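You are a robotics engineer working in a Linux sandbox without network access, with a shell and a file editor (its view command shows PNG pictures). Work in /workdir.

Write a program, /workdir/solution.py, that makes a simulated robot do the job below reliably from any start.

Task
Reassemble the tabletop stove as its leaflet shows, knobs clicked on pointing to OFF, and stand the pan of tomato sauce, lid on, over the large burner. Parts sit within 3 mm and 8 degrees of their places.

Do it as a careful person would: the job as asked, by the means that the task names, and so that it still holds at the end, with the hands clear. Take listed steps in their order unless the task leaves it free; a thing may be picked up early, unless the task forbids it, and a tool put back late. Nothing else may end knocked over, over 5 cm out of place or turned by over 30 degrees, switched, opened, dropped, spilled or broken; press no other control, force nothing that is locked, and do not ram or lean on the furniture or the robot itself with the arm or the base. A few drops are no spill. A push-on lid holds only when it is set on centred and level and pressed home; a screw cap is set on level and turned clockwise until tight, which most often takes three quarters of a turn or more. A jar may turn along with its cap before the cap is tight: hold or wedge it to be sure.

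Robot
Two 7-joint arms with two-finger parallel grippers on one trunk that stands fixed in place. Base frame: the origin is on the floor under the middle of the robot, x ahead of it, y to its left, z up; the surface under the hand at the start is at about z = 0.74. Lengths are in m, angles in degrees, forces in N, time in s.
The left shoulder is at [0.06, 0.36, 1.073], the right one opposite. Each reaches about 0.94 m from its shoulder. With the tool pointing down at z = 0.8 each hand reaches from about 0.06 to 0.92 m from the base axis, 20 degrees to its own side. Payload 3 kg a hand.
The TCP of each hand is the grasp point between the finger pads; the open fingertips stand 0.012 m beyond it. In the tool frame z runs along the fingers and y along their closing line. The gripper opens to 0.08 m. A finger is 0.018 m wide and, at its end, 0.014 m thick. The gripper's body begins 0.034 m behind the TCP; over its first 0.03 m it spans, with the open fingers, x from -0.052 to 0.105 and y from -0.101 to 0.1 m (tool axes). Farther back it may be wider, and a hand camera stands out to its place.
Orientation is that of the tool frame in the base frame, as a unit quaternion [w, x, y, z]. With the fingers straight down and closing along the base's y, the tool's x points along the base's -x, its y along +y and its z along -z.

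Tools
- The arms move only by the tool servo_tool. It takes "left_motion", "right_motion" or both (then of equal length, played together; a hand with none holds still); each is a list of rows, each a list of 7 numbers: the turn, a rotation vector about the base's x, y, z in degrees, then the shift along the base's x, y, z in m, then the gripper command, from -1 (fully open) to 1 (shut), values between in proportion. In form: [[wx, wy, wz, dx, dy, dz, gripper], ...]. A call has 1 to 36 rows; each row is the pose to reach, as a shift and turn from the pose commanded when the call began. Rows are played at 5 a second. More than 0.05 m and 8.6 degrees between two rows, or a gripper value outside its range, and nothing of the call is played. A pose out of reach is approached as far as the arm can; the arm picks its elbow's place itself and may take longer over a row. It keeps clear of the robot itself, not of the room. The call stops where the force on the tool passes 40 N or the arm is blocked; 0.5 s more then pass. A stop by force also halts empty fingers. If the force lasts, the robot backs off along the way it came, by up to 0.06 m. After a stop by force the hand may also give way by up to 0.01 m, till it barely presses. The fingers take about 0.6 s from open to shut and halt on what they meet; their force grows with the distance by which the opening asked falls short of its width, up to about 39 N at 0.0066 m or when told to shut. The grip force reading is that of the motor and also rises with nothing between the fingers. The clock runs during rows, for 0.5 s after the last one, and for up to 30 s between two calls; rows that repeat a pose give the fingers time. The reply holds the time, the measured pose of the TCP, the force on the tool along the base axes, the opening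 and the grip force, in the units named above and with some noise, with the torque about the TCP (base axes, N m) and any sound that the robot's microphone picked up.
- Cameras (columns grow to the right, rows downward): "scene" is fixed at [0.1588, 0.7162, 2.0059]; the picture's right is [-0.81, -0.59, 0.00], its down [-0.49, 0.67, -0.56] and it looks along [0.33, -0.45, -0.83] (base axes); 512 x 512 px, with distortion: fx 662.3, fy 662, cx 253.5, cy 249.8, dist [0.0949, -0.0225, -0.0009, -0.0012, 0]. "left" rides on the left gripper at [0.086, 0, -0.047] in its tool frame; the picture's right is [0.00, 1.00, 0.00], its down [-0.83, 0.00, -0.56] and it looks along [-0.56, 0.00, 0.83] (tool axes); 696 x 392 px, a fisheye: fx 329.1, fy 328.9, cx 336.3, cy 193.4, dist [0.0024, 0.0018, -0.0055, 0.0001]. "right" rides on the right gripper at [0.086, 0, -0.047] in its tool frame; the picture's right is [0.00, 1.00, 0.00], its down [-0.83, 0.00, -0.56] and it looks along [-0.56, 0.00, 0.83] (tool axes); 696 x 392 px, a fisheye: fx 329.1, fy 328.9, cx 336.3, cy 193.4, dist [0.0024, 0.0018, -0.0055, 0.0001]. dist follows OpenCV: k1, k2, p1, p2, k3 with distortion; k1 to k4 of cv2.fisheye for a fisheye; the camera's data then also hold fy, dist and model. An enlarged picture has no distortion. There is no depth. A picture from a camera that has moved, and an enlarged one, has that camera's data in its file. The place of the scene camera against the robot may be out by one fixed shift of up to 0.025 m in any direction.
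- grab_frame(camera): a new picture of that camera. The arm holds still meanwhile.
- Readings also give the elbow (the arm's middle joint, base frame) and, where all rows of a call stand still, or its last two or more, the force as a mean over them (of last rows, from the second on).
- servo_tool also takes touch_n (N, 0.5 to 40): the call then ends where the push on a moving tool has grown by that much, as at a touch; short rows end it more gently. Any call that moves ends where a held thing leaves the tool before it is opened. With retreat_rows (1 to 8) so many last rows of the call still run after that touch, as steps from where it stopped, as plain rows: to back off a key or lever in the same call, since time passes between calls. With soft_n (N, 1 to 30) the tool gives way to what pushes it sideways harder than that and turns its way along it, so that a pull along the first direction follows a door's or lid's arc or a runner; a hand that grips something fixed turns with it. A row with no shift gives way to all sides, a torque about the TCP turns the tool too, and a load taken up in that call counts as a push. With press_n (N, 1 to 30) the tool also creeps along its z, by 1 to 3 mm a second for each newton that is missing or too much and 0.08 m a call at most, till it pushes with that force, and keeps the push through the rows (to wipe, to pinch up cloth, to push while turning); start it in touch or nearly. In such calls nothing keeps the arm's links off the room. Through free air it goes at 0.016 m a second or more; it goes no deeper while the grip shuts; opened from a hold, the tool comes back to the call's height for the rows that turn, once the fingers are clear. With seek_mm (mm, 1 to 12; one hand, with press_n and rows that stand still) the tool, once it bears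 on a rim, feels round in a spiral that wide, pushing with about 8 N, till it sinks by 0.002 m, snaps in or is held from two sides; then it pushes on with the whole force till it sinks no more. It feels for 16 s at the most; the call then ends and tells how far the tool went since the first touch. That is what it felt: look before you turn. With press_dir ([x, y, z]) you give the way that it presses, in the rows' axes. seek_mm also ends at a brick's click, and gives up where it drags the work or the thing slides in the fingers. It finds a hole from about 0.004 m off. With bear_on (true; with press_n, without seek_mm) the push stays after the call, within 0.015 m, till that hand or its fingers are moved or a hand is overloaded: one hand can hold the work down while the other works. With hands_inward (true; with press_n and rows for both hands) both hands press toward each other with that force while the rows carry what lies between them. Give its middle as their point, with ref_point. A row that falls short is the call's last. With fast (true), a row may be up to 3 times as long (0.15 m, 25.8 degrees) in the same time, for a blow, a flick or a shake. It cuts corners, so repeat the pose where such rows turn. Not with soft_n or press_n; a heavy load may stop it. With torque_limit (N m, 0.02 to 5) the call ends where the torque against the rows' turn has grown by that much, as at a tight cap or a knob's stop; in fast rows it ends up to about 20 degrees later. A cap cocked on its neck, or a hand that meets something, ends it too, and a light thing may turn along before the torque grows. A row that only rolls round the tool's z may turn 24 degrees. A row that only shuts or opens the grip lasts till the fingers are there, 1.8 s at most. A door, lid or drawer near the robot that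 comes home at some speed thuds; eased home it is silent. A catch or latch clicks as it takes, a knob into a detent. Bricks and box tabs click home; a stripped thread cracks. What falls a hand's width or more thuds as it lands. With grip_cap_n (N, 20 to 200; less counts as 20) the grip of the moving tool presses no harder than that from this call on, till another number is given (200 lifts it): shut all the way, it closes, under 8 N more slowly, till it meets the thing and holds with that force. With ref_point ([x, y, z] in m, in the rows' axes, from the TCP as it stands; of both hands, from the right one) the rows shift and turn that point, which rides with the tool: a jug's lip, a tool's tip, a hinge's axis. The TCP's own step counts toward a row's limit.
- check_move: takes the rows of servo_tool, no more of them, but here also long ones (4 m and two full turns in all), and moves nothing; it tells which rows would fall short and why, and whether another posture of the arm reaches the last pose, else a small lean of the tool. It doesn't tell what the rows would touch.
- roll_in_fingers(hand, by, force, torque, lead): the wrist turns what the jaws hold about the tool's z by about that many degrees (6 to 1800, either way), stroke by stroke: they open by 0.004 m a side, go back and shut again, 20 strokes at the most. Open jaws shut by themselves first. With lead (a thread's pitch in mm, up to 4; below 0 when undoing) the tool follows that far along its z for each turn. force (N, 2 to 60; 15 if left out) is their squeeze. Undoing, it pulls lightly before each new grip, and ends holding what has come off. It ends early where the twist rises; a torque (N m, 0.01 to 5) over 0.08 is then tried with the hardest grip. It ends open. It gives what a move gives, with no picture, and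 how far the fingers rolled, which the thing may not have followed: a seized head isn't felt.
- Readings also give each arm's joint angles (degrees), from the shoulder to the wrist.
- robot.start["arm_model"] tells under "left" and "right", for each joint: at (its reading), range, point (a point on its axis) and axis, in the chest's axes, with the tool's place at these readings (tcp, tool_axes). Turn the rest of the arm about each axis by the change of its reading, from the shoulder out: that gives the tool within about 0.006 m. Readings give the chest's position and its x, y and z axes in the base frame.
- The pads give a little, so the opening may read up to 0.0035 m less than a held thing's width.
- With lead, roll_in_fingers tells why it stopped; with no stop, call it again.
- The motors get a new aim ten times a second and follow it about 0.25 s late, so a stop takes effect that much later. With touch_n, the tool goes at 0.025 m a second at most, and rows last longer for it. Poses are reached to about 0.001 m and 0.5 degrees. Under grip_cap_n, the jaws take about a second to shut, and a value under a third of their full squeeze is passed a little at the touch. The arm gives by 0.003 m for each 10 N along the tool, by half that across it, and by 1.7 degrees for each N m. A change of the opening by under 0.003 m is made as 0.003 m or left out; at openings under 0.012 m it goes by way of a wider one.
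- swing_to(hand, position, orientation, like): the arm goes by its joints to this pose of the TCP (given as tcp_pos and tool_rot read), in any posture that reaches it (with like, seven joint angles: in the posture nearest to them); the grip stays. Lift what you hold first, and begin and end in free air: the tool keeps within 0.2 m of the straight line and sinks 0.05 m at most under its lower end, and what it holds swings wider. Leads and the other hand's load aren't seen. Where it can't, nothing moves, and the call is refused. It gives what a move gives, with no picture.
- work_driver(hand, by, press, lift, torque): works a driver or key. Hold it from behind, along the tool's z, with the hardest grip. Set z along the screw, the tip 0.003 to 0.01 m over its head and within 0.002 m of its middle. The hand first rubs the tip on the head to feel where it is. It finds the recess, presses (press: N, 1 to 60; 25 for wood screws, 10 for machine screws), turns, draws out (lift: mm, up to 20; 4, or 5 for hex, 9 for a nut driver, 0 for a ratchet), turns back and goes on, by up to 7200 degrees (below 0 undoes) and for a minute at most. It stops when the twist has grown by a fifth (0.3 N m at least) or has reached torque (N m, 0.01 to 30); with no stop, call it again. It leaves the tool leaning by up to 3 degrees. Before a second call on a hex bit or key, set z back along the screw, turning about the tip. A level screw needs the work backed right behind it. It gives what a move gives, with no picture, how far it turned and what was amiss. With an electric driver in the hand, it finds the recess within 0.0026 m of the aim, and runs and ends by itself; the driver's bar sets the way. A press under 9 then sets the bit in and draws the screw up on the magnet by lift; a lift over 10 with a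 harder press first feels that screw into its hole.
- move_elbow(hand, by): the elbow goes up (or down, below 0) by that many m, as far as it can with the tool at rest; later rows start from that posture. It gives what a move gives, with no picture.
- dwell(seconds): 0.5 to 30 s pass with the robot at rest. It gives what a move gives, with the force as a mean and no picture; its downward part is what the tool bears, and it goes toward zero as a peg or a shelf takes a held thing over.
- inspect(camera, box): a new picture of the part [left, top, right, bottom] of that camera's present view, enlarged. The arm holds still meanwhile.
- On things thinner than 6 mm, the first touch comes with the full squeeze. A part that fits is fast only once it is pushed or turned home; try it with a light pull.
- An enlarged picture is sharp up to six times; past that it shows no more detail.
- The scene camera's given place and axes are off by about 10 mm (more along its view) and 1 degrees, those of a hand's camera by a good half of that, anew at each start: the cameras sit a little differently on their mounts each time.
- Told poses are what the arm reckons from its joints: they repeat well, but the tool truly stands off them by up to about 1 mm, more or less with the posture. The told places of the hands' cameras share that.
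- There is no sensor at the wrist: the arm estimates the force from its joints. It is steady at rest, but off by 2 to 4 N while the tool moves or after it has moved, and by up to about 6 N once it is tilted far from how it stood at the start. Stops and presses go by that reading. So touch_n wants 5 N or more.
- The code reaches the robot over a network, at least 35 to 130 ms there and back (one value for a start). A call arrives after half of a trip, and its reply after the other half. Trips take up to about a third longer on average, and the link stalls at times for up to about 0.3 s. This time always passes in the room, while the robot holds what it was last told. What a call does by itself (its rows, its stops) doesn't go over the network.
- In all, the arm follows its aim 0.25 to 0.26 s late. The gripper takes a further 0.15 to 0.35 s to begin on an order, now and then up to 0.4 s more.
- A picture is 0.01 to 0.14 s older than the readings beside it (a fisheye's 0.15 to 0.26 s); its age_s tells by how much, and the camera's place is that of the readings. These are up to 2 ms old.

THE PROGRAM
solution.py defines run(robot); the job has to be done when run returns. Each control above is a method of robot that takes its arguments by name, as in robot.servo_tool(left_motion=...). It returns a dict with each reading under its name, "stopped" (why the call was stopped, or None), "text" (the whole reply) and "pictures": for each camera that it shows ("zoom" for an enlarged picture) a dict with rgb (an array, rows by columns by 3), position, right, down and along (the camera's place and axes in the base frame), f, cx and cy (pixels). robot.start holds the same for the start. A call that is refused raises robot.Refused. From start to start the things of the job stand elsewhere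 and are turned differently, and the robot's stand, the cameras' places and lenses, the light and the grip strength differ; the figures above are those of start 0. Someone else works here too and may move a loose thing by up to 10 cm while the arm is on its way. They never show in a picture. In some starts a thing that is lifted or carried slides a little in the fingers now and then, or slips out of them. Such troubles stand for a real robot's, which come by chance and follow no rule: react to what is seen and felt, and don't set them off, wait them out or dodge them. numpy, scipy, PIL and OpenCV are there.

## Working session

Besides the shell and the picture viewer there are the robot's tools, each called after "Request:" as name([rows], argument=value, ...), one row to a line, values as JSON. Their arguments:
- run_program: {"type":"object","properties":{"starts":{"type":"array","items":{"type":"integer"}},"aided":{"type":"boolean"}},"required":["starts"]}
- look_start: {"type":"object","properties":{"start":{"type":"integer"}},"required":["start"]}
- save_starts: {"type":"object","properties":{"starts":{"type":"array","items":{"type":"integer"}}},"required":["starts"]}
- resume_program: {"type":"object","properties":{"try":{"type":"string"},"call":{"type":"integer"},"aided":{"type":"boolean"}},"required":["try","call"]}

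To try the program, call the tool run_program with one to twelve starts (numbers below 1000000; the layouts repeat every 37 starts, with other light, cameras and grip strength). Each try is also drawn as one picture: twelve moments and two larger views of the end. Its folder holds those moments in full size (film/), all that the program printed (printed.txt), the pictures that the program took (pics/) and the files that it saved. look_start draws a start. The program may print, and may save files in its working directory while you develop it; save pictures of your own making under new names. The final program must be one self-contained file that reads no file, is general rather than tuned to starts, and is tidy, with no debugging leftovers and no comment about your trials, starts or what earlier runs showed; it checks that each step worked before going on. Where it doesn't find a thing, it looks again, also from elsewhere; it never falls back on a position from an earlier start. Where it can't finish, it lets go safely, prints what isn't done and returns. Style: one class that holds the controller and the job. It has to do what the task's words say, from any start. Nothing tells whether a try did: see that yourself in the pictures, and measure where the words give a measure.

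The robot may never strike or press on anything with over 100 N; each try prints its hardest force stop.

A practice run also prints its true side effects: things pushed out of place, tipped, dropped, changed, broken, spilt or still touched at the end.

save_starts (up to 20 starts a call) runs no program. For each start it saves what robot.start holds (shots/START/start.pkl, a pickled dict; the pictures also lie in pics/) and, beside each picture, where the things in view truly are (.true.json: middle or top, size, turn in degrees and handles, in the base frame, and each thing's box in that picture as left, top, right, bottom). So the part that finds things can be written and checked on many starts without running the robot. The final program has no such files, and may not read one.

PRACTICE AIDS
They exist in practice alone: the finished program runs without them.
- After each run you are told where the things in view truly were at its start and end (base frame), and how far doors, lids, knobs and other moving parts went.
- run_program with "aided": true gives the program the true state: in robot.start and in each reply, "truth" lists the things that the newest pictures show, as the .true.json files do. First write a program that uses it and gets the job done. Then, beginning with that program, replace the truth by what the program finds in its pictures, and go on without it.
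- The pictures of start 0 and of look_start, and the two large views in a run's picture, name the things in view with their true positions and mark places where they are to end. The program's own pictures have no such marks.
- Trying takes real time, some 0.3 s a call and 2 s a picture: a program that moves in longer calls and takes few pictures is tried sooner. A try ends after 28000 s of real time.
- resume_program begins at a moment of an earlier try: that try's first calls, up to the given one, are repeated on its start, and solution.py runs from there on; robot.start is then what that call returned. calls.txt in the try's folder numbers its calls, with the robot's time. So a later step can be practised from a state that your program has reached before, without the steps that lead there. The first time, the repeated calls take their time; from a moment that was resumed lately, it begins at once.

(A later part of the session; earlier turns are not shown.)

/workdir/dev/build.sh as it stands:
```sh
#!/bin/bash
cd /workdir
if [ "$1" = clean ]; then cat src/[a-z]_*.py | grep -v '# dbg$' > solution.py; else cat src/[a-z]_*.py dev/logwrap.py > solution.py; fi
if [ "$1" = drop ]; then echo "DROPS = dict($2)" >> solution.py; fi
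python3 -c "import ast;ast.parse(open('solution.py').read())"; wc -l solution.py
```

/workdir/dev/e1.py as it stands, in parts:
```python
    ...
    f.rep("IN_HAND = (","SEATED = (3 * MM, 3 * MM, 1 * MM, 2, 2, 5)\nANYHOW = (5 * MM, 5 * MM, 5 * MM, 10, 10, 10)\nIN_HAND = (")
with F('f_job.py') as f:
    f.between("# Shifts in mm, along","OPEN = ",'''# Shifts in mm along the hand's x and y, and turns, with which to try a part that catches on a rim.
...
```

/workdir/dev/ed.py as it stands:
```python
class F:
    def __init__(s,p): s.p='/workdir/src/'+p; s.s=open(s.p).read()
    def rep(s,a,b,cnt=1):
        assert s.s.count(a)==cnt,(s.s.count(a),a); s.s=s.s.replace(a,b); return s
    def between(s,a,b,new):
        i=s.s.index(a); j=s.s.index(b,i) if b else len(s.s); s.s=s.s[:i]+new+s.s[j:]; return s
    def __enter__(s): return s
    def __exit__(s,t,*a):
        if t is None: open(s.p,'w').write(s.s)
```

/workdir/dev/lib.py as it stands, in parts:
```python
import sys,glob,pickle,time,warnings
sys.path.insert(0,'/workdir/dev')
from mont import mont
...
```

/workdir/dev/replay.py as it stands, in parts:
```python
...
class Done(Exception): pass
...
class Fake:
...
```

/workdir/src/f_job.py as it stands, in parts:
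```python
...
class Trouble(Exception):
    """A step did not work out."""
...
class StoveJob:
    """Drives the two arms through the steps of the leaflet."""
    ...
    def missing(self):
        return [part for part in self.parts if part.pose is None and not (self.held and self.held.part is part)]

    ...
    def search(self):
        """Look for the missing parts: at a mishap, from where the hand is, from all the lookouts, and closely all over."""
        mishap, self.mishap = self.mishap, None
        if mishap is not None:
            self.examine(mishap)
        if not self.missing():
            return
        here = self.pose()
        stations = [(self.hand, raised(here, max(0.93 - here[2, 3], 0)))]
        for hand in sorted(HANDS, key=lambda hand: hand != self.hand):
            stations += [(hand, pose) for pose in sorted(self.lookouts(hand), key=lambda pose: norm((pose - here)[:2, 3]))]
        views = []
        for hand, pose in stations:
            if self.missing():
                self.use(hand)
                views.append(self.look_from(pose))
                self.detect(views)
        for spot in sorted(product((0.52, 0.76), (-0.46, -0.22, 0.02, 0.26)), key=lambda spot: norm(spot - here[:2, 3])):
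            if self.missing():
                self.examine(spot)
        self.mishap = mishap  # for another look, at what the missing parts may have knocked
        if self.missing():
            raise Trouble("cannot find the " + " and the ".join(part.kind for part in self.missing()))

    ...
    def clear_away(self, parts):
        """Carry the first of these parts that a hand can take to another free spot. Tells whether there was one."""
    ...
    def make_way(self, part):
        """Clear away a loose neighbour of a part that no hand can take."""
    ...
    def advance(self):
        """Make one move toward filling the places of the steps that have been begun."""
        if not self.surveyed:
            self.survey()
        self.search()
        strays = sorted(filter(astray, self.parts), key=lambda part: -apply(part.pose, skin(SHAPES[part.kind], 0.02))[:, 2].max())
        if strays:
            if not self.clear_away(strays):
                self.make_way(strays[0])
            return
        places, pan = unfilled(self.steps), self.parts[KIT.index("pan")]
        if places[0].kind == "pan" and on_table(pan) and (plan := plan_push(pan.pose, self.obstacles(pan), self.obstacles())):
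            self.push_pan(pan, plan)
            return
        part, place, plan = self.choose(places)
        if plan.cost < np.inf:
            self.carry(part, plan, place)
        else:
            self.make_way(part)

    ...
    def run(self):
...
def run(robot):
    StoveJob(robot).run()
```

```bash
cd /workdir && cat > /tmp/e.py <<'EOF'
import sys; sys.path.insert(0,'/workdir/dev')
from ed import F
with F('f_job.py') as f:
    f.rep('''        if self.missing():
            raise Trouble("cannot find the " + " and the ".join(part.kind for part in self.missing()))

    # ---''','''
    # ---''')
    f.rep('''        if strays:
            if not self.clear_away(strays):
                self.make_way(strays[0])
            return
''','''        if self.clear_away(strays):
            return
        if self.missing():
            raise Trouble("cannot find the " + " and the ".join(part.kind for part in self.missing()))
        if strays:
            self.make_way(strays[0])
            return
''')
EOF
python3 /tmp/e.py && sed -n '/def search/,/handling a part/p' src/f_job.py && dev/build.sh drop "misturn=1" && cat dev/lib.py && cd dev && cat > t_check.py <<'EOF'
import replay
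from replay import *
import lib
out=[]
def lg(*a):
    if any(k in str(a[0]) for k in ('CHECK','TROUBLE')) and ('crown' in str(a) or 'TROUBLE' in str(a[0])): print(f'[{R.i}]',*a)
lib.log=lg; lib.dump=lambda *a:None
for d in sys.argv[1:]:
    print(d)
    R=Fake(d); job=StoveJob(R); R.job=job
    plain=job.complete
    def complete(step):
        if 'cap' in step[0].kind: raise Done()
        return plain(step)
    job.complete=complete
    try: job.run()
    except (Done,AssertionError) as e: print('end',R.i,repr(e))
EOF
timeout 500 python3 t_check.py ../runs/020_start20[0-4] & cd /workdir/dev; timeout 500 python3 t_check.py ../runs/020_start20[5-9] > /tmp/b.txt; wait; cat /tmp/b.txt; grep -h "CHECK.*crown" ../runs/020_start20*/dbg.txt
```

```text
    def search(self):
        """Look for the missing parts: at a mishap, from where the hand is, from all the lookouts, and closely all over."""
        mishap, self.mishap = self.mishap, None
        if mishap is not None:
            self.examine(mishap)
        if not self.missing():
            return
        here = self.pose()
        stations = [(self.hand, raised(here, max(0.93 - here[2, 3], 0)))]
        for hand in sorted(HANDS, key=lambda hand: hand != self.hand):
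            stations += [(hand, pose) for pose in sorted(self.lookouts(hand), key=lambda pose: norm((pose - here)[:2, 3]))]
        views = []
        for hand, pose in stations:
            if self.missing():
                self.use(hand)
                views.append(self.look_from(pose))
                self.detect(views)
        for spot in sorted(product((0.52, 0.76), (-0.46, -0.22, 0.02, 0.26)), key=lambda spot: norm(spot - here[:2, 3])):
            if self.missing():
                self.examine(spot)
        self.mishap = mishap  # for another look, at what the missing parts may have knocked

    # ------------------------------------------------------------ handling a part
1763 solution.py
import sys,glob,pickle,time,warnings
sys.path.insert(0,'/workdir/dev')
from mont import mont
for _f in sorted(glob.glob('/workdir/src/[a-z]_*.py')): exec(compile(open(_f).read(),_f,'exec'))
np.set_printoptions(suppress=True,precision=3,linewidth=220)
def oldview(f,mount=MOUNT,gap=0.08):
    d=pickle.load(open(f,'rb')); t,R=d['pose']; H=np.eye(4); H[:3,:3]=R@np.diag([-1,1,-1]); H[:3,3]=t
    return view_of(list(d['pictures'].values())[0],H,mount,gap)
def draw(v,items,others=(),gamma=0.7,flip=True,text=''):
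    im=((v.rgb[...,::-1]/255.)**gamma*255).astype(np.uint8).copy()
    for k,(s,p) in enumerate(items):
        P,_=outline(v,s,p,others)
        for q in project(v,P): cv2.circle(im,tuple(int(round(x*8)) for x in q),10 if v.lens is None else 3,[(0,255,0),(255,0,255),(255,255,0)][k%3],-1,cv2.LINE_AA,3)
    if flip: im=im[::-1,::-1].copy()
    cv2.putText(im,text,(4,22),0,0.7,(0,255,255),2)
    return im
def show(p): return np.r_[p[:3,3]*1000,np.degrees(np.arctan2(p[1,0],p[0,0])),tilt_of(p)].round(2)
def survey_of(d):
    s=pickle.load(open(d+'/survey.pkl','rb')); V=[]
    for h in s['views']:
        for v in s['views'][h]:
            v.image=view_of(dict(rgb=v.rgb,f=1,cx=0,cy=0),v.hand,MOUNT,0.08).image; V.append(v)
    return V,s
../runs/020_start200
[41] TROUBLE the left arm was held up on its way
Setback: the left arm was held up on its way.
[41] TROUBLE the left arm was held up on its way
Setback: the left arm was held up on its way.
[41] TROUBLE the left arm was held up on its way
Setback: the left arm was held up on its way.
[41] TROUBLE the left arm was held up on its way
Setback: the left arm was held up on its way.
[41] TROUBLE the left arm was held up on its way
Setback: the left arm was held up on its way.
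[41] TROUBLE the left arm was held up on its way
Setback: the left arm was held up on its way.
[41] TROUBLE the left arm was held up on its way
Setback: the left arm was held up on its way.
[41] TROUBLE the left arm was held up on its way
Setback: the left arm was held up on its way.
[41] TROUBLE the left arm was held up on its way
Setback: the left arm was held up on its way.
[41] TROUBLE the left arm was held up on its way
Setback: the left arm was held up on its way.
[41] TROUBLE the left arm was held up on its way
Setback: the left arm was held up on its way.
[41] TROUBLE the left arm was held up on its way
Setback: the left arm was held up on its way.
[41] TROUBLE the left arm was held up on its way
Setback: the left arm was held up on its way.
[41] TROUBLE the left arm was held up on its way
Setback: the left arm was held up on its way.
Not done. Still to be fitted: tube, tube, tube, large crown, medium crown, small crown, large cap, medium cap, small cap, knob, knob, knob, stand, stand, stand, pan, lid.
../runs/020_start201
[41] TROUBLE the left arm was held up on its way
Setback: the left arm was held up on its way.
[42] TROUBLE the left arm was held up on its way
Setback: the left arm was held up on its way.
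[42] TROUBLE the left arm was held up on its way
Setback: the left arm was held up on its way.
[42] TROUBLE the left arm was held up on its way
Setback: the left arm was held up on its way.
[42] TROUBLE the left arm was held up on its way
Setback: the left arm was held up on its way.
[42] TROUBLE the left arm was held up on its way
Setback: the left arm was held up on its way.
[42] TROUBLE the left arm was held up on its way
Setback: the left arm was held up on its way.
[42] TROUBLE the left arm was held up on its way
Setback: the left arm was held up on its way.
[42] TROUBLE the left arm was held up on its way
Setback: the left arm was held up on its way.
[42] TROUBLE the left arm was held up on its way
Setback: the left arm was held up on its way.
[42] TROUBLE the left arm was held up on its way
Setback: the left arm was held up on its way.
[42] TROUBLE the left arm was held up on its way
Setback: the left arm was held up on its way.
[42] TROUBLE the left arm was held up on its way
Setback: the left arm was held up on its way.
[42] TROUBLE the left arm was held up on its way
Setback: the left arm was held up on its way.
Not done. Still to be fitted: tube, tube, tube, large crown, medium crown, small crown, large cap, medium cap, small cap, knob, knob, knob, stand, stand, stand, pan, lid.
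../runs/020_start202
[74] TROUBLE the right arm was held up on its way
Setback: the right arm was held up on its way.
[75] TROUBLE the right arm was held up on its way
Setback: the right arm was held up on its way.
[75] TROUBLE the right arm was held up on its way
Setback: the right arm was held up on its way.
[75] TROUBLE the right arm was held up on its way
Setback: the right arm was held up on its way.
[75] TROUBLE the right arm was held up on its way
Setback: the right arm was held up on its way.
[75] TROUBLE the right arm was held up on its way
Setback: the right arm was held up on its way.
[75] TROUBLE the right arm was held up on its way
Setback: the right arm was held up on its way.
[75] TROUBLE the right arm was held up on its way
Setback: the right arm was held up on its way.
[75] TROUBLE the right arm was held up on its way
Setback: the right arm was held up on its way.
[75] TROUBLE the right arm was held up on its way
Setback: the right arm was held up on its way.
[75] TROUBLE the right arm was held up on its way
Setback: the right arm was held up on its way.
[75] TROUBLE the right arm was held up on its way
Setback: the right arm was held up on its way.
[75] TROUBLE the right arm was held up on its way
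Setback: the right arm was held up on its way.
Not done. Still to be fitted: tube, tube, large crown, medium crown, small crown, large cap, medium cap, small cap, knob, knob, knob, stand, stand, stand, pan, lid.
../runs/020_start203
[65] TROUBLE the fingers did not close on the tube
Setback: the fingers did not close on the tube.
[68] TROUBLE the left arm was held up on its way
Setback: the left arm was held up on its way.
[69] TROUBLE the left arm was held up on its way
Setback: the left arm was held up on its way.
[69] TROUBLE the left arm was held up on its way
Setback: the left arm was held up on its way.
[69] TROUBLE the left arm was held up on its way
Setback: the left arm was held up on its way.
[69] TROUBLE the left arm was held up on its way
Setback: the left arm was held up on its way.
[69] TROUBLE the left arm was held up on its way
Setback: the left arm was held up on its way.
[69] TROUBLE the left arm was held up on its way
Setback: the left arm was held up on its way.
[69] TROUBLE the left arm was held up on its way
Setback: the left arm was held up on its way.
[69] TROUBLE the left arm was held up on its way
Setback: the left arm was held up on its way.
[69] TROUBLE the left arm was held up on its way
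Setback: the left arm was held up on its way.
[69] TROUBLE the left arm was held up on its way
Setback: the left arm was held up on its way.
[69] TROUBLE the left arm was held up on its way
Setback: the left arm was held up on its way.
Not done. Still to be fitted: tube, tube, large crown, medium crown, small crown, large cap, medium cap, small cap, knob, knob, knob, stand, stand, stand, pan, lid.
../runs/020_start204
[120]    CHECK large crown [ 0.7  0.2 -0.1] [ 0.  -0.1  0.2] 0.63 313
[121] TROUBLE the left arm was held up on its way
Setback: the left arm was held up on its way.
[122] TROUBLE the left arm was held up on its way
Setback: the left arm was held up on its way.
[122] TROUBLE the left arm was held up on its way
Setback: the left arm was held up on its way.
[122] TROUBLE the left arm was held up on its way
Setback: the left arm was held up on its way.
[122] TROUBLE the left arm was held up on its way
Setback: the left arm was held up on its way.
[122] TROUBLE the left arm was held up on its way
Setback: the left arm was held up on its way.
[122] TROUBLE the left arm was held up on its way
Setback: the left arm was held up on its way.
[122] TROUBLE the left arm was held up on its way
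Setback: the left arm was held up on its way.
[122] TROUBLE the left arm was held up on its way
Setback: the left arm was held up on its way.
[122] TROUBLE the left arm was held up on its way
Setback: the left arm was held up on its way.
[122] TROUBLE the left arm was held up on its way
Setback: the left arm was held up on its way.
[122] TROUBLE the left arm was held up on its way
Setback: the left arm was held up on its way.
[122] TROUBLE the left arm was held up on its way
Setback: the left arm was held up on its way.
Not done. Still to be fitted: medium crown, small crown, large cap, medium cap, small cap, knob, knob, knob, stand, stand, stand, pan, lid.
../runs/020_start205
[113]    CHECK large crown [ 0.1  0.2 -0.2] [ 0.2  0.4 -0.3] 0.65 315
[136]    CHECK small crown [-1.4 -0.4  0.4] [0.1 0.  0.4] 0.66 230
[155] TROUBLE the left arm was held up on its way
Setback: the left arm was held up on its way.
[156] TROUBLE the left arm was held up on its way
Setback: the left arm was held up on its way.
[157] TROUBLE the left arm was held up on its way
Setback: the left arm was held up on its way.
[158] TROUBLE the right arm was held up on its way
Setback: the right arm was held up on its way.
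[158] TROUBLE the right arm was held up on its way
Setback: the right arm was held up on its way.
[158] TROUBLE the right arm was held up on its way
Setback: the right arm was held up on its way.
[158] TROUBLE the right arm was held up on its way
Setback: the right arm was held up on its way.
[158] TROUBLE the right arm was held up on its way
Setback: the right arm was held up on its way.
[158] TROUBLE the right arm was held up on its way
Setback: the right arm was held up on its way.
[158] TROUBLE the right arm was held up on its way
Setback: the right arm was held up on its way.
[158] TROUBLE the right arm was held up on its way
Setback: the right arm was held up on its way.
Not done. Still to be fitted: medium crown, large cap, medium cap, small cap, knob, knob, knob, stand, stand, stand, pan, lid.
../runs/020_start206
[46] TROUBLE the fingers did not close on the tube
Setback: the fingers did not close on the tube.
[50] TROUBLE the left arm was held up on its way
Setback: the left arm was held up on its way.
[50] TROUBLE the left arm was held up on its way
Setback: the left arm was held up on its way.
[50] TROUBLE the left arm was held up on its way
Setback: the left arm was held up on its way.
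[50] TROUBLE the left arm was held up on its way
Setback: the left arm was held up on its way.
[50] TROUBLE the left arm was held up on its way
Setback: the left arm was held up on its way.
[50] TROUBLE the left arm was held up on its way
Setback: the left arm was held up on its way.
[50] TROUBLE the left arm was held up on its way
Setback: the left arm was held up on its way.
[50] TROUBLE the left arm was held up on its way
Setback: the left arm was held up on its way.
[50] TROUBLE the left arm was held up on its way
Setback: the left arm was held up on its way.
[50] TROUBLE the left arm was held up on its way
Setback: the left arm was held up on its way.
[50] TROUBLE the left arm was held up on its way
Setback: the left arm was held up on its way.
[50] TROUBLE the left arm was held up on its way
Setback: the left arm was held up on its way.
[50] TROUBLE the left arm was held up on its way
Setback: the left arm was held up on its way.
Not done. Still to be fitted: tube, tube, tube, large crown, medium crown, small crown, large cap, medium cap, small cap, knob, knob, knob, stand, stand, stand, pan, lid.
../runs/020_start207
[79] TROUBLE the left arm was held up on its way
Setback: the left arm was held up on its way.
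[80] TROUBLE the left arm was held up on its way
Setback: the left arm was held up on its way.
[80] TROUBLE the left arm was held up on its way
Setback: the left arm was held up on its way.
[80] TROUBLE the left arm was held up on its way
Setback: the left arm was held up on its way.
[80] TROUBLE the left arm was held up on its way
Setback: the left arm was held up on its way.
[80] TROUBLE the left arm was held up on its way
Setback: the left arm was held up on its way.
[80] TROUBLE the left arm was held up on its way
Setback: the left arm was held up on its way.
[80] TROUBLE the left arm was held up on its way
Setback: the left arm was held up on its way.
[80] TROUBLE the left arm was held up on its way
Setback: the left arm was held up on its way.
[80] TROUBLE the left arm was held up on its way
Setback: the left arm was held up on its way.
[80] TROUBLE the left arm was held up on its way
Setback: the left arm was held up on its way.
[80] TROUBLE the left arm was held up on its way
Setback: the left arm was held up on its way.
[80] TROUBLE the left arm was held up on its way
Setback: the left arm was held up on its way.
Not done. Still to be fitted: tube, tube, large crown, medium crown, small crown, large cap, medium cap, small cap, knob, knob, knob, stand, stand, stand, pan, lid.
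../runs/020_start208
[126]    CHECK medium crown [ 0.   0.2 -0.2] [ 0.1  0.1 -0.1] 0.67 272
[144]    CHECK large crown [-0.  -0.3 -0.1] [ 0.1 -0.   0.2] 0.68 315
[184]    CHECK small crown [-0.2  0.7  0.3] [ 0.1  0.1 -0.4] 0.63 229
[119]    CHECK large crown [0.6 0.1 0. ] [-0.1  0.3  0.2] 0.66 315
[153]    CHECK medium crown [-0.1 -0.3  0.1] [ 0.   0.1 -0.6] 0.67 270
[193]    CHECK small crown [0.1 0.1 0.3] [0.2 0.  0.4] 0.61 228
[127]    CHECK large crown [0.1 0.1 0.1] [ 0.1  0.3 -0.4] 0.66 316
[145]    CHECK medium crown [0.  0.6 0.1] [ 0.   0.  -0.2] 0.67 270
[187]    CHECK small crown [ 0.8 -0.9  0. ] [0.1 0.5 0.3] 0.6 235
[176]    CHECK large crown [-0.3  0.1  0.2] [-0.1  0.  -1.9] 0.63 315
[212]    CHECK medium crown [-0.6  0.1  0.1] [-0.1  0.5  1.7] 0.63 272
[248]    CHECK small crown [0.3 0.9 0. ] [0.1 0.4 0.2] 0.55 231
[120]    CHECK large crown [ 0.7  0.2 -0.1] [ 0.  -0.1  0.2] 0.63 313
[155]    CHECK small crown [0.5 0.1 0.3] [0.  0.1 0. ] 0.65 230
[193]    CHECK medium crown [ 0.  -0.   0.3] [-0.1 -0.   0.1] 0.61 273
[113]    CHECK large crown [ 0.1  0.2 -0.2] [ 0.2  0.4 -0.3] 0.65 315
[136]    CHECK small crown [-1.4 -0.4  0.4] [0.1 0.  0.4] 0.66 230
[178]    CHECK medium crown [ 0.6 -0.1  0.2] [-0.2  0.2  0. ] 0.6 271
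[143]    CHECK large crown [-0.1  0.2  0. ] [ 0.1  0.  -1.3] 0.6 310
[161]    CHECK medium crown [ 0.2 -0.2  0.2] [ 0.   0.1 -0.3] 0.66 273
[198]    CHECK small crown [ 0.3 -0.2 -0. ] [-0.3  0.7  0. ] 0.58 229
[140]    CHECK large crown [-0.2 -0.3 -0. ] [-0.1  0.  -0.3] 0.67 313
[176]    CHECK small crown [ 0.8  0.4 -0. ] [0.1 0.1 0.4] 0.63 232
[211]    CHECK medium crown [ 0.2  0.8 -0. ] [ 0.1  0.1 -0.1] 0.65 271
[129]    CHECK large crown [ 0.5  0.1 -0.1] [-0.   0.2 -0. ] 0.67 314
[169]    CHECK medium crown [0.4 0.7 0.1] [ 0.1  0.  -0.4] 0.63 274
[205]    CHECK small crown [0.2 0.  0.2] [0.1 0.  0.3] 0.61 231
[125]    CHECK large crown [ 0.5 -0.1 -0. ] [0.  0.2 0.3] 0.62 310
[143]    CHECK medium crown [ 0.1 -0.2  0.1] [0.  0.1 0.1] 0.63 269
[179]    CHECK small crown [-0.1  0.3  0.1] [ 0.1 -0.  -0.1] 0.66 231Traceback (most recent call last):
  File "/workdir/dev/t_check.py", line 10, in <module>
    R=Fake(d); job=StoveJob(R); R.job=job
  File "/workdir/dev/replay.py", line 18, in __init__
    def __init__(s,d,stop=None): s.start,s.log=load(d); s.i=0; s.stop=stop or len(s.log)
                                               ~~~~^^^
  File "/workdir/dev/replay.py", line 4, in load
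    st,log=pickle.load(open(d+'/log.pkl','rb'))
                       ~~~~^^^^^^^^^^^^^^^^^^^
FileNotFoundError: [Errno 2] No such file or directory: '../runs/020_start208/log.pkl'
```

Request:
run_program(starts=[210,211,212,213], aided=true)

```text
start 210: the program ran to its end; ended at 1298 s after 635 calls; force stops 0; side effects: none; picture: runs/022_start210/film.png
truly, at the start (base frame, m): tabletop stove middle [0.64, -0.104, 0.779], turned -87.0 degrees; mixer tube middle [0.829, 0.081, 0.755], turned -119.0 degrees; large burner crown middle [0.728, 0.34, 0.749], turned -86.0 degrees; large flame cap middle [0.803, -0.108, 0.745], turned -90.0 degrees; pan stand middle [0.608, 0.225, 0.766], turned -91.0 degrees; mixer tube middle [0.782, -0.051, 0.755], turned -96.0 degrees; medium burner crown middle [0.9, 0.24, 0.749], turned -152.0 degrees; medium flame cap middle [0.819, -0.223, 0.745], turned -101.0 degrees; pan stand middle [0.753, 0.21, 0.766], turned -83.0 degrees; mixer tube middle [0.828, 0.009, 0.755], turned -63.0 degrees; small burner crown middle [0.913, 0.334, 0.749], turned -63.0 degrees; small flame cap middle [0.82, -0.313, 0.745], turned -83.0 degrees; pan stand middle [0.585, 0.391, 0.766], turned -104.0 degrees; small sauce pan middle [0.835, -0.505, 0.762], turned -94.0 degrees; pan lid middle [0.675, -0.43, 0.759], turned -91.0 degrees; control knob middle [0.447, -0.304, 0.752], turned -69.0 degrees
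truly, at the end (base frame, m): tabletop stove middle [0.64, -0.104, 0.779], turned -87.0 degrees; large burner crown middle [0.657, 0.041, 0.815], turned -88.0 degrees; large flame cap middle [0.662, 0.041, 0.826], turned -87.0 degrees; pan stand middle [0.675, -0.248, 0.816], turned -87.0 degrees; medium burner crown middle [0.664, -0.103, 0.815], turned -87.0 degrees; medium flame cap middle [0.669, -0.103, 0.826], turned -139.0 degrees; pan stand middle [0.668, -0.103, 0.816], turned -87.0 degrees; small burner crown middle [0.671, -0.249, 0.815], turned -87.0 degrees; small flame cap middle [0.676, -0.248, 0.826], turned -100.0 degrees; pan stand middle [0.662, 0.041, 0.816], turned -87.0 degrees; small sauce pan middle [0.642, 0.092, 0.864], turned 113.0 degrees; pan lid middle [0.662, 0.041, 0.9], turned -89.0 degrees; control knob middle [0.56, 0.037, 0.805], turned -88.0 degrees; control knob middle [0.566, -0.108, 0.805], turned -87.0 degrees; control knob middle [0.573, -0.253, 0.805], turned -87.0 degrees; jar lid middle [0.57, 0.603, 0.747], turned -90.0 degrees
Setback: the large crown does not go into its place.
Setback: the fingers did not close on the medium crown.
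Setback: the medium crown does not go into its place.
Setback: the small crown does not go into its place.
The stove is assembled and the lidded pan stands on it.

start 211: the program ran to its end; ended at 1224 s after 608 calls; force stops 0; side effects: none; picture: runs/022_start211/film.png
truly, at the start (base frame, m): tabletop stove middle [0.592, -0.12, 0.779], turned -82.0 degrees; mixer tube middle [0.795, 0.097, 0.755], turned -107.0 degrees; large burner crown middle [0.686, 0.35, 0.749], turned -77.0 degrees; large flame cap middle [0.806, -0.111, 0.745], turned -89.0 degrees; pan stand middle [0.582, 0.209, 0.766], turned -110.0 degrees; mixer tube middle [0.758, 0.089, 0.755], turned -120.0 degrees; medium burner crown middle [0.887, 0.319, 0.749], turned -86.0 degrees; medium flame cap middle [0.798, -0.208, 0.745], turned -101.0 degrees; pan stand middle [0.755, 0.2, 0.766], turned -100.0 degrees; mixer tube middle [0.767, -0.006, 0.755], turned -109.0 degrees; small burner crown middle [0.8, 0.325, 0.749], turned -53.0 degrees; small flame cap middle [0.797, -0.299, 0.745], turned -127.0 degrees; pan stand middle [0.562, 0.384, 0.766], turned -95.0 degrees; small sauce pan middle [0.847, -0.493, 0.762], turned -97.0 degrees; pan lid middle [0.677, -0.45, 0.759], turned -90.0 degrees; control knob middle [0.56, -0.393, 0.752], turned -77.0 degrees
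truly, at the end (base frame, m): tabletop stove middle [0.592, -0.118, 0.779], turned -82.0 degrees; mixer tube middle [0.62, -0.114, 0.809], turned -112.0 degrees; large burner crown middle [0.596, 0.029, 0.815], turned -82.0 degrees; large flame cap middle [0.806, -0.111, 0.745], turned -89.0 degrees; pan stand middle [0.582, 0.209, 0.766], turned -110.0 degrees; mixer tube middle [0.599, 0.03, 0.809], turned -144.0 degrees; medium burner crown middle [0.617, -0.115, 0.815], turned -82.0 degrees; medium flame cap middle [0.798, -0.208, 0.745], turned -101.0 degrees; pan stand middle [0.755, 0.2, 0.766], turned -100.0 degrees; mixer tube middle [0.648, -0.249, 0.813], turned -51.0 degrees; small burner crown middle [0.431, 0.236, 0.749], turned -82.0 degrees; small flame cap middle [0.797, -0.299, 0.745], turned -127.0 degrees; pan stand middle [0.562, 0.384, 0.766], turned -95.0 degrees; small sauce pan middle [0.847, -0.493, 0.762], turned -97.0 degrees; pan lid middle [0.677, -0.45, 0.759], turned -90.0 degrees; control knob middle [0.56, -0.393, 0.752], turned -77.0 degrees
Setback: the large crown does not go into its place.
Setback: the medium crown does not go into its place.
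Setback: the right arm cannot reach where it should go.
Setback: the small crown slipped out of the fingers.
Setback: the small crown does not go into its place.
Setback: there is no way to carry the tube.
Not done. Still to be fitted: tube, small crown, large cap, medium cap, small cap, knob, knob, knob, stand, stand, stand, pan, lid.

start 212: the program ran to its end; ended at 980 s after 473 calls; force stops 0; side effects: none; picture: runs/022_start212/film.png
truly, at the start (base frame, m): tabletop stove middle [0.594, -0.126, 0.779], turned -84.0 degrees; mixer tube middle [0.8, 0.097, 0.755], turned -54.0 degrees; large burner crown middle [0.723, 0.339, 0.749], turned -82.0 degrees; large flame cap middle [0.773, -0.135, 0.745], turned -95.0 degrees; pan stand middle [0.61, 0.198, 0.766], turned -86.0 degrees; mixer tube middle [0.781, 0.055, 0.755], turned -64.0 degrees; medium burner crown middle [0.925, 0.33, 0.749], turned -159.0 degrees; medium flame cap middle [0.768, -0.226, 0.745], turned -89.0 degrees; pan stand middle [0.834, 0.199, 0.766], turned -82.0 degrees; mixer tube middle [0.807, 0.005, 0.755], turned -98.0 degrees; small burner crown middle [0.824, 0.358, 0.749], turned -43.0 degrees; small flame cap middle [0.819, -0.313, 0.745], turned -85.0 degrees; pan stand middle [0.591, 0.401, 0.766], turned -74.0 degrees; small sauce pan middle [0.817, -0.507, 0.763], turned -91.0 degrees; pan lid middle [0.677, -0.45, 0.759], turned -90.0 degrees; control knob middle [0.533, -0.393, 0.752], turned -72.0 degrees
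truly, at the end (base frame, m): tabletop stove middle [0.594, -0.126, 0.779], turned -84.0 degrees; mixer tube middle [0.623, -0.124, 0.809], turned -58.0 degrees; large burner crown middle [0.604, 0.019, 0.815], turned -86.0 degrees; large flame cap middle [0.773, -0.135, 0.745], turned -95.0 degrees; pan stand middle [0.61, 0.198, 0.766], turned -86.0 degrees; mixer tube middle [0.608, 0.02, 0.809], turned -54.0 degrees; medium burner crown middle [0.397, 0.317, 0.749], turned -39.0 degrees; medium flame cap middle [0.768, -0.226, 0.745], turned -89.0 degrees; pan stand middle [0.834, 0.199, 0.766], turned -82.0 degrees; mixer tube middle [0.637, -0.268, 0.809], turned -144.0 degrees; small burner crown middle [0.418, 0.14, 0.749], turned 100.0 degrees; small flame cap middle [0.819, -0.313, 0.745], turned -85.0 degrees; pan stand middle [0.591, 0.401, 0.766], turned -74.0 degrees; small sauce pan middle [0.817, -0.507, 0.763], turned -91.0 degrees; pan lid middle [0.677, -0.45, 0.759], turned -90.0 degrees; control knob middle [0.533, -0.393, 0.752], turned -72.0 degrees
Setback: the left arm cannot reach where it should go.
Setback: the right arm cannot reach where it should go.
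Setback: the small crown slipped out of the fingers.
Setback: something has been moved.
Setback: the right arm cannot reach where it should go.
Not done. Still to be fitted: medium crown, small crown, large cap, medium cap, small cap, knob, knob, knob, stand, stand, stand, pan, lid.

start 213: the program ran to its end; ended at 1253 s after 637 calls; force stops 0; side effects: none; picture: runs/022_start213/film.png
truly, at the start (base frame, m): tabletop stove middle [0.63, -0.098, 0.779], turned -87.0 degrees; mixer tube middle [0.837, -0.015, 0.755], turned -64.0 degrees; large burner crown middle [0.724, 0.284, 0.749], turned -94.0 degrees; large flame cap middle [0.801, -0.089, 0.745], turned -76.0 degrees; pan stand middle [0.564, 0.215, 0.766], turned -85.0 degrees; mixer tube middle [0.773, 0.042, 0.755], turned -97.0 degrees; medium burner crown middle [0.868, 0.335, 0.749], turned -140.0 degrees; medium flame cap middle [0.798, -0.179, 0.745], turned -93.0 degrees; pan stand middle [0.85, 0.203, 0.766], turned -90.0 degrees; mixer tube middle [0.773, 0.008, 0.755], turned -84.0 degrees; small burner crown middle [0.779, 0.361, 0.749], turned -18.0 degrees; small flame cap middle [0.816, -0.262, 0.745], turned -78.0 degrees; pan stand middle [0.566, 0.403, 0.766], turned -100.0 degrees; small sauce pan middle [0.877, -0.5, 0.762], turned -122.0 degrees; pan lid middle [0.677, -0.45, 0.759], turned -90.0 degrees; control knob middle [0.49, -0.359, 0.752], turned -102.0 degrees
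truly, at the end (base frame, m): tabletop stove middle [0.63, -0.098, 0.779], turned -87.0 degrees; large burner crown middle [0.648, 0.048, 0.815], turned -88.0 degrees; large flame cap middle [0.653, 0.048, 0.826], turned -74.0 degrees; pan stand middle [0.665, -0.242, 0.816], turned -88.0 degrees; medium burner crown middle [0.654, -0.097, 0.815], turned -88.0 degrees; medium flame cap middle [0.659, -0.097, 0.826], turned -91.0 degrees; pan stand middle [0.659, -0.097, 0.816], turned -88.0 degrees; small burner crown middle [0.662, -0.241, 0.815], turned -87.0 degrees; small flame cap middle [0.666, -0.241, 0.826], turned -75.0 degrees; pan stand middle [0.652, 0.048, 0.816], turned -88.0 degrees; small sauce pan middle [0.632, 0.097, 0.864], turned 112.0 degrees; pan lid middle [0.653, 0.047, 0.9], turned -88.0 degrees; control knob middle [0.556, -0.101, 0.805], turned -88.0 degrees; control knob middle [0.563, -0.246, 0.805], turned -88.0 degrees; control knob middle [0.55, 0.043, 0.805], turned -87.0 degrees; jar lid middle [0.57, 0.603, 0.747], turned -90.0 degrees
Setback: the large crown does not go into its place.
Setback: the medium crown does not go into its place.
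Setback: the small crown does not go into its place.
The stove is assembled and the lidded pan stands on it.
```

```bash
cd /workdir; sed -n '/large crown.*->/,$p' runs/022_start212/dbg.txt | cut -c1-170 | tail -150
```

```text
[210]    hold [ 1.4 -0.   0.3] [ 0.4 15.7 -0.2] 0.71 197
[210] TROUBLE the right arm cannot reach where it should go
[215]    hold [-0.1 -0.   0.1] [-0.3 -0.3  0.1] 0.71 197
[217]    short 0.2 off [0.4 0.6] push 2.4
[236] found knob [ 533.  -393.   739.5   15.7    0. ] 0.91 0.66
[236] found large cap [ 772.6 -135.4  739.6    0.     0. ] 0.92 0.64
[236] found small cap [ 818.5 -313.5  740.4    0.     0. ] 0.9 0.62
[236] found medium cap [ 767.6 -226.7  739.9    0.     0. ] 0.92 0.6
[236] found knob [ 566.4 -481.6  739.8   55.1    0. ] 0.88 0.6
[236] found lid [ 676.1 -450.4  740.6   -0.     0. ] 0.85 0.59
[236] found knob [ 473.1 -438.8  740.    -2.9    0. ] 0.83 0.55
[236] found stand [591.  400.7 739.4  15.7   0. ] 0.88 0.41
[236] found small crown [521.3 260.  739.9   7.    0. ] 0.74 0.4
[236] found stand [609.9 197.9 740.    4.3   0. ] 0.8 0.32
[236] found stand [833.8 197.8 740.7   8.    0. ] 0.83 0.31
[236] found medium crown [925.2 323.9 741.8 -68.6   0. ] 0.71 0.27
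[236] found pan [ 817.7 -452.6  740.   -91.4    0.1] 0.7 0.26
[236] 455s small crown [521.3 260.  740.    7.    0. ] -> place right [ 7. -0.  0.] [ 0.636 -0.268  0.82   5.49  -0.004 -0.031] 1.6
[240]    above [521.  260.4 740.2   6.1   0. ] 0.75 264 
[241]    short -0.6 off [-0.4 -0.2] push 2.7
[242]    close [520.9 260.5 740.4   6.3   0.1] 0.8 233 off [0.4 0.3 0.8]
[244]    gap 0.0394 of 0.04
[248]    hold [0.1 0.  0.2] [ 0.1 -0.2 -0.2] 0.72 226
[248]    base [-0.  0. -0.] 0.85 232
[249]    miss [1.  0.3 3.9] [ 0.5 -0.4 -0.1]
[250]    hold [-0.1 -0.   0.2] [0.1 0.  0.1] 0.72 226
[250]    base [0.1 0.1 0.1] 0.82 445
[251]    miss [0.8 0.2 3.6] [ 0.1 -0.2 -0.1]
[252]    ! the held thing left the tool; the commanded p None
[252] TROUBLE the small crown slipped out of the fingers
[261] located small crown [ 631.2 -334.   794.1  -34.6    1.5] 0.52
[261]    still knob False [-0.4  0.1 -0.8] 0.2 0.93 329
[261]    still medium cap False [ 0.6  0.1 -0.3] 1.4 0.94 244
[261]    still small crown False [-0. -0. -0.] 0.0 0.51 752
[261]    still tube True [-0.5  0.3 -0.8] 0.7 0.42 183
[261] located tube [ 632.9 -294.9  811.6   -6.2   89.7] 0.8
[261]    still tube True [-0.   0.  -0.6] 1.3 0.88 183
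[261] clear tube [ 632.9 -294.9  811.6   -6.2   89.7] 4 3.9
[261] 526s tube [ 632.9 -294.9  811.6   -6.2   89.7] -> away right [ 84. -50.  -2.] [ 0.532 -0.328  0.82  80.    40.     0.   ] 3.9
[263]    above [ 636.4 -264.4  811.9  173.6   90.3] 0.81 80 
[264]    short -0.2 off [-0.4 -0.8] push 1.1
[265]    close [ 636.4 -264.4  811.9  173.6   90.3] 0.0 0 off [ 0.6 -0.3 -0.5]
[267]    gap 0.0133 of 0.014
[272]    hold [-0.  -0.   1.6] [0.  0.3 0.1] 0.83 50
[274]    ! the force on the tool changed by as much as w None
[274]    short -0.3 off [0.7 0.2] push 2.4
[283]    still knob False [ 0.1  0.3 -0.4] 0.3 0.91 265
[283]    still medium cap False [ 0.6  0.2 -0.5] 0.6 0.98 240
[283]    still small crown False [0.2 0.2 0.1] 0.9 0.5 770
[283]    still tube False [ 0.1  0.4 -0.3] 0.3 0.9 243
[283]    still tube True [-0.  -0.  -0.1] 0.3 0.84 193
[283] clear tube [ 532.4 -330.1  790.3 -169.8    0. ] 10 0.5
[283] 583s tube [ 532.4 -330.1  790.3 -169.8    0. ] -> away right [160.  -0.   0.] [  0.42   -0.28    0.766 160.     -0.      0.   ] 0.5
[286]    above [ 532.3 -329.4  789.5 -169.8    0. ] 0.8 81 
[287]    short -0.3 off [-0.2  0.2] push 0.2
[288]    close [ 532.5 -329.5  790.2 -169.8    0.1] 0.91 81 off [-0.5  0.2  1. ]
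[290]    gap 0.0133 of 0.014
[294]    hold [-0.1  0.   0.2] [ 0. -0.  0.] 0.94 53
[296]    ! the force on the tool changed by as much as w None
[296]    short 0.2 off [ 0.3 -0.1] push 2.8
[299] clear small crown [ 631.2 -334.   794.1  -34.6    1.5] 10 1.2
[299] 615s small crown [ 631.2 -334.   794.1  -34.6    1.5] -> away right [-35.  -1.  -1.] [  0.4    -0.44    0.754 -34.6    -0.      0.   ] 1.2
[303]    above [ 631.5 -334.2  793.7  132.4    1.5] 0.51 228 turned
[303] clear small crown [ 631.5 -334.2  793.7  132.4    1.5] 10 1.2
[303] 629s small crown [ 631.5 -334.2  793.7  132.4    1.5] -> away right [132.   2.   0.] [  0.4    -0.44    0.754 132.419  -0.      0.   ] 1.2
[306]    above [ 631.6 -333.5  793.9  130.8    1.5] 0.51 256 
[307]    short 0.2 off [ 0.  -0.2] push -0.4
[308]    close [ 631.7 -333.9  794.4  130.9    1.6] 0.53 236 off [-0.2  0.1  0.3]
[309]    gap 0.0391 of 0.04
[313]    hold [-0.1  0.  -0.1] [-0.3 -1.8 -0.7] 0.62 219
[315]    ! the force on the tool changed by as much as w None
[315]    short 4.4 off [-0.3 -0.1] push 1.9
[318] 657s tube [ 420.3 -279.9  740.  -170.4    0. ] -> place right [30. -0.  0.] [ 0.636 -0.268  0.821 25.538  0.01  -0.038] 1.2
[320]    gone small crown 129 0.39
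[320] TROUBLE something has been moved
[327] found small crown [ 400.1 -440.1  740.3  -21.1    0. ] 0.66 0.4
[327] 670s tube [ 420.3 -279.9  740.  -170.4    0. ] -> place right [30. -0.  0.] [ 0.636 -0.268  0.821 25.538  0.01  -0.038] 1.2
[329]    above [ 420.5 -279.8  739.4 -170.4    0. ] 0.84 81 
[330]    short 0.8 off [ 0.3 -0. ] push 0.6
[331]    close [ 419.9 -279.9  740.2 -170.4    0. ] 0.94 81 off [-0.8  0.3 -0. ]
[333]    gap 0.0133 of 0.014
[337]    hold [0.3 0.1 0.1] [-0.3 -0.3 -0. ] 0.91 52
[337]    base [-0.   0.1 -0.3] 0.86 261
[339]    hold [-0.1  0.   0. ] [ 0.1  0.2 -0. ] 0.88 53
[339]    base [-0.1 -0.   0.2] 0.82 487
[341]    short 0.0 off [0.3 0.2] push 6.4
[345]    base [0.  0.  0.3] 0.82 239
[345]    CHECK tube [ 0.1 -0.1 -0. ] [-0.1 -0.4 -0. ] 0.88 61
[345] 696s small crown [ 400.1 -440.1  740.   -21.1    0. ] -> place right [-51.  -0.   0.] [  0.636  -0.268   0.82  -24.399  -0.018  -0.023] 1.4
[348]    above [ 400.  -440.8  742.9   -8.8    0. ] 0.5 264 turned
[348] 701s small crown [ 400.  -440.8  742.9   -8.8    0. ] -> place right [-49.  -0.  -0.] [  0.636  -0.268   0.82  -34.399  -0.022  -0.02 ] 1.3
[350]    above [ 400.  -440.4  743.4   -9.3    0. ] 0.52 264 
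[351]    short -0.8 off [-0.2 -0.6] push 0.5
[352]    close [ 399.5 -439.9  744.3   -9.3    0.1] 0.62 240 off [-0.9  0.6  1.7]
[354]    gap 0.0391 of 0.04
[358]    hold [-0.1 -0.2  0.6] [0.1 2.4 1.9] 0.39 220
[358]    base [-0.1 -0.  -0.3] 0.84 231
[360]    hold [ 0.2 -0.   0.2] [-0.2  0.2 -1. ] 0.48 222
[360]    base [0.1 0.  0. ] 0.79 433
[362]    ! the force on the tool changed by as much as w None
[362]    short 4.4 off [1.1 0. ] push 0.4
[364]    hold [-0.1 -0.1  0.3] [-0.1  2.4 -2.9] 0.54 221
[366]    ! the force on the tool changed by as much as w None
[366]    short 4.6 off [ 0.7 -0.1] push 0.5
[368]    hold [-0.3 -0.2  0.3] [ 0.3  1.9 -2. ] 0.5 214
[370]    ! the force on the tool changed by as much as w None
[370]    short 5.0 off [ 0.2 -0.4] push 1.9
[372]    hold [ 0.  -0.1  0.1] [ 0.   1.6 -0.3] 0.5 216
[374]    short 4.9 off [1.3 0.1] push 9.8
[377]    hold [-0.2 -0.   0.2] [-0.1  1.6 -1.6] 0.51 212
[379]    ! the force on the tool changed by as much as w None
[379]    short 4.9 off [ 0.1 -0.4] push -0.7
[381]    hold [-0.  -0.2  0.1] [-0.1  1.9 -1.5] 0.56 212
[383]    ! the force on the tool changed by as much as w None
[383]    short 4.8 off [0.2 0.3] push 1.2
[385]    hold [ 0.1  0.  -0. ] [ 0.   1.2 -0.3] 0.48 211
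[387]    ! the force on the tool changed by as much as w None
[387]    short 4.9 off [-1.  -0.1] push -0.8
[389]    hold [ 0.1 -0.1 -0. ] [ 0.   1.3 -1.6] 0.48 210
[389] TROUBLE the right arm cannot reach where it should go
[394]    hold [-0.2 -0.1  0.3] [-0.3 -0.2  0.2] 0.55 210
[396]    ! the force on the tool changed by as much as w None
[396]    short 4.7 off [0.1 0.6] push -1.0
[414] found knob [ 533.1 -392.8  739.5   16.3    0. ] 0.92 0.69
[414] found large cap [ 773.  -135.1  739.8    0.     0. ] 0.91 0.64
[414] found small cap [ 819.  -313.3  740.     0.     0. ] 0.91 0.63
[414] found medium cap [ 768.  -226.3  739.6    0.     0. ] 0.93 0.61
[414] found lid [ 676.3 -450.4  740.6   -0.     0. ] 0.86 0.6
[414] found knob [ 566.9 -481.7  739.5   55.2    0. ] 0.87 0.6
[414] found knob [ 473.1 -438.6  740.2   -1.2    0. ] 0.83 0.54
[414] found stand [590.8 400.3 739.   15.7   0. ] 0.89 0.42
[414] found stand [610.3 197.  739.9   3.7   0. ] 0.89 0.4
[414] found stand [834.1 198.1 740.7   8.2   0. ] 0.85 0.32
[414] found pan [ 817.9 -452.7  739.7  -91.1    0.1] 0.7 0.26
[414] found medium crown [925.8 324.4 741.4 -68.5   0. ] 0.69 0.26
[437] located small crown [870.5 -48.4 749.9 178.  126.5] 0.37
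[445] located small crown [635.7 111.8 741.9  54.4  46.7] 0.43
[451] located small crown [421.6 140.1 744.   -1.4   0.4] 0.56
[451]    still small crown False [-0.   0.1  3.8] 0.5 0.55 737
[451] located small crown [421.6 140.1 744.   -1.4   0.4] 0.56
[451]    still large crown True [-0.8 -0.2  0.2] 0.2 0.75 951
[451]    still tube True [-1.3 -0.9  0.1] 0.3 0.85 102
[451] 912s medium crown [925.8 324.4 740.  -68.5   0. ] -> stopover left [141.  40.   0.] [  0.399   0.312   0.757 -99.47   40.      0.   ] 6.6
[454]    above [927.2 324.9 740.3 -63.6   0. ] 0.76 267 
[455]    short -0.4 off [0.4 0.2] push 0.3
[456]    close [927.  324.9 739.4 -63.8   0. ] 0.82 269 off [ 0.6  0.5 -0.2]
[458]    gap 0.0486 of 0.05
[464]    hold [ 0.4 -0.8  0.1] [ 3.4 -1.5 -4.5] 0.73 259
[466]    short -0.6 off [-0.2  0.5] push 0.2
[473] peak MB 497 cpu 251
```

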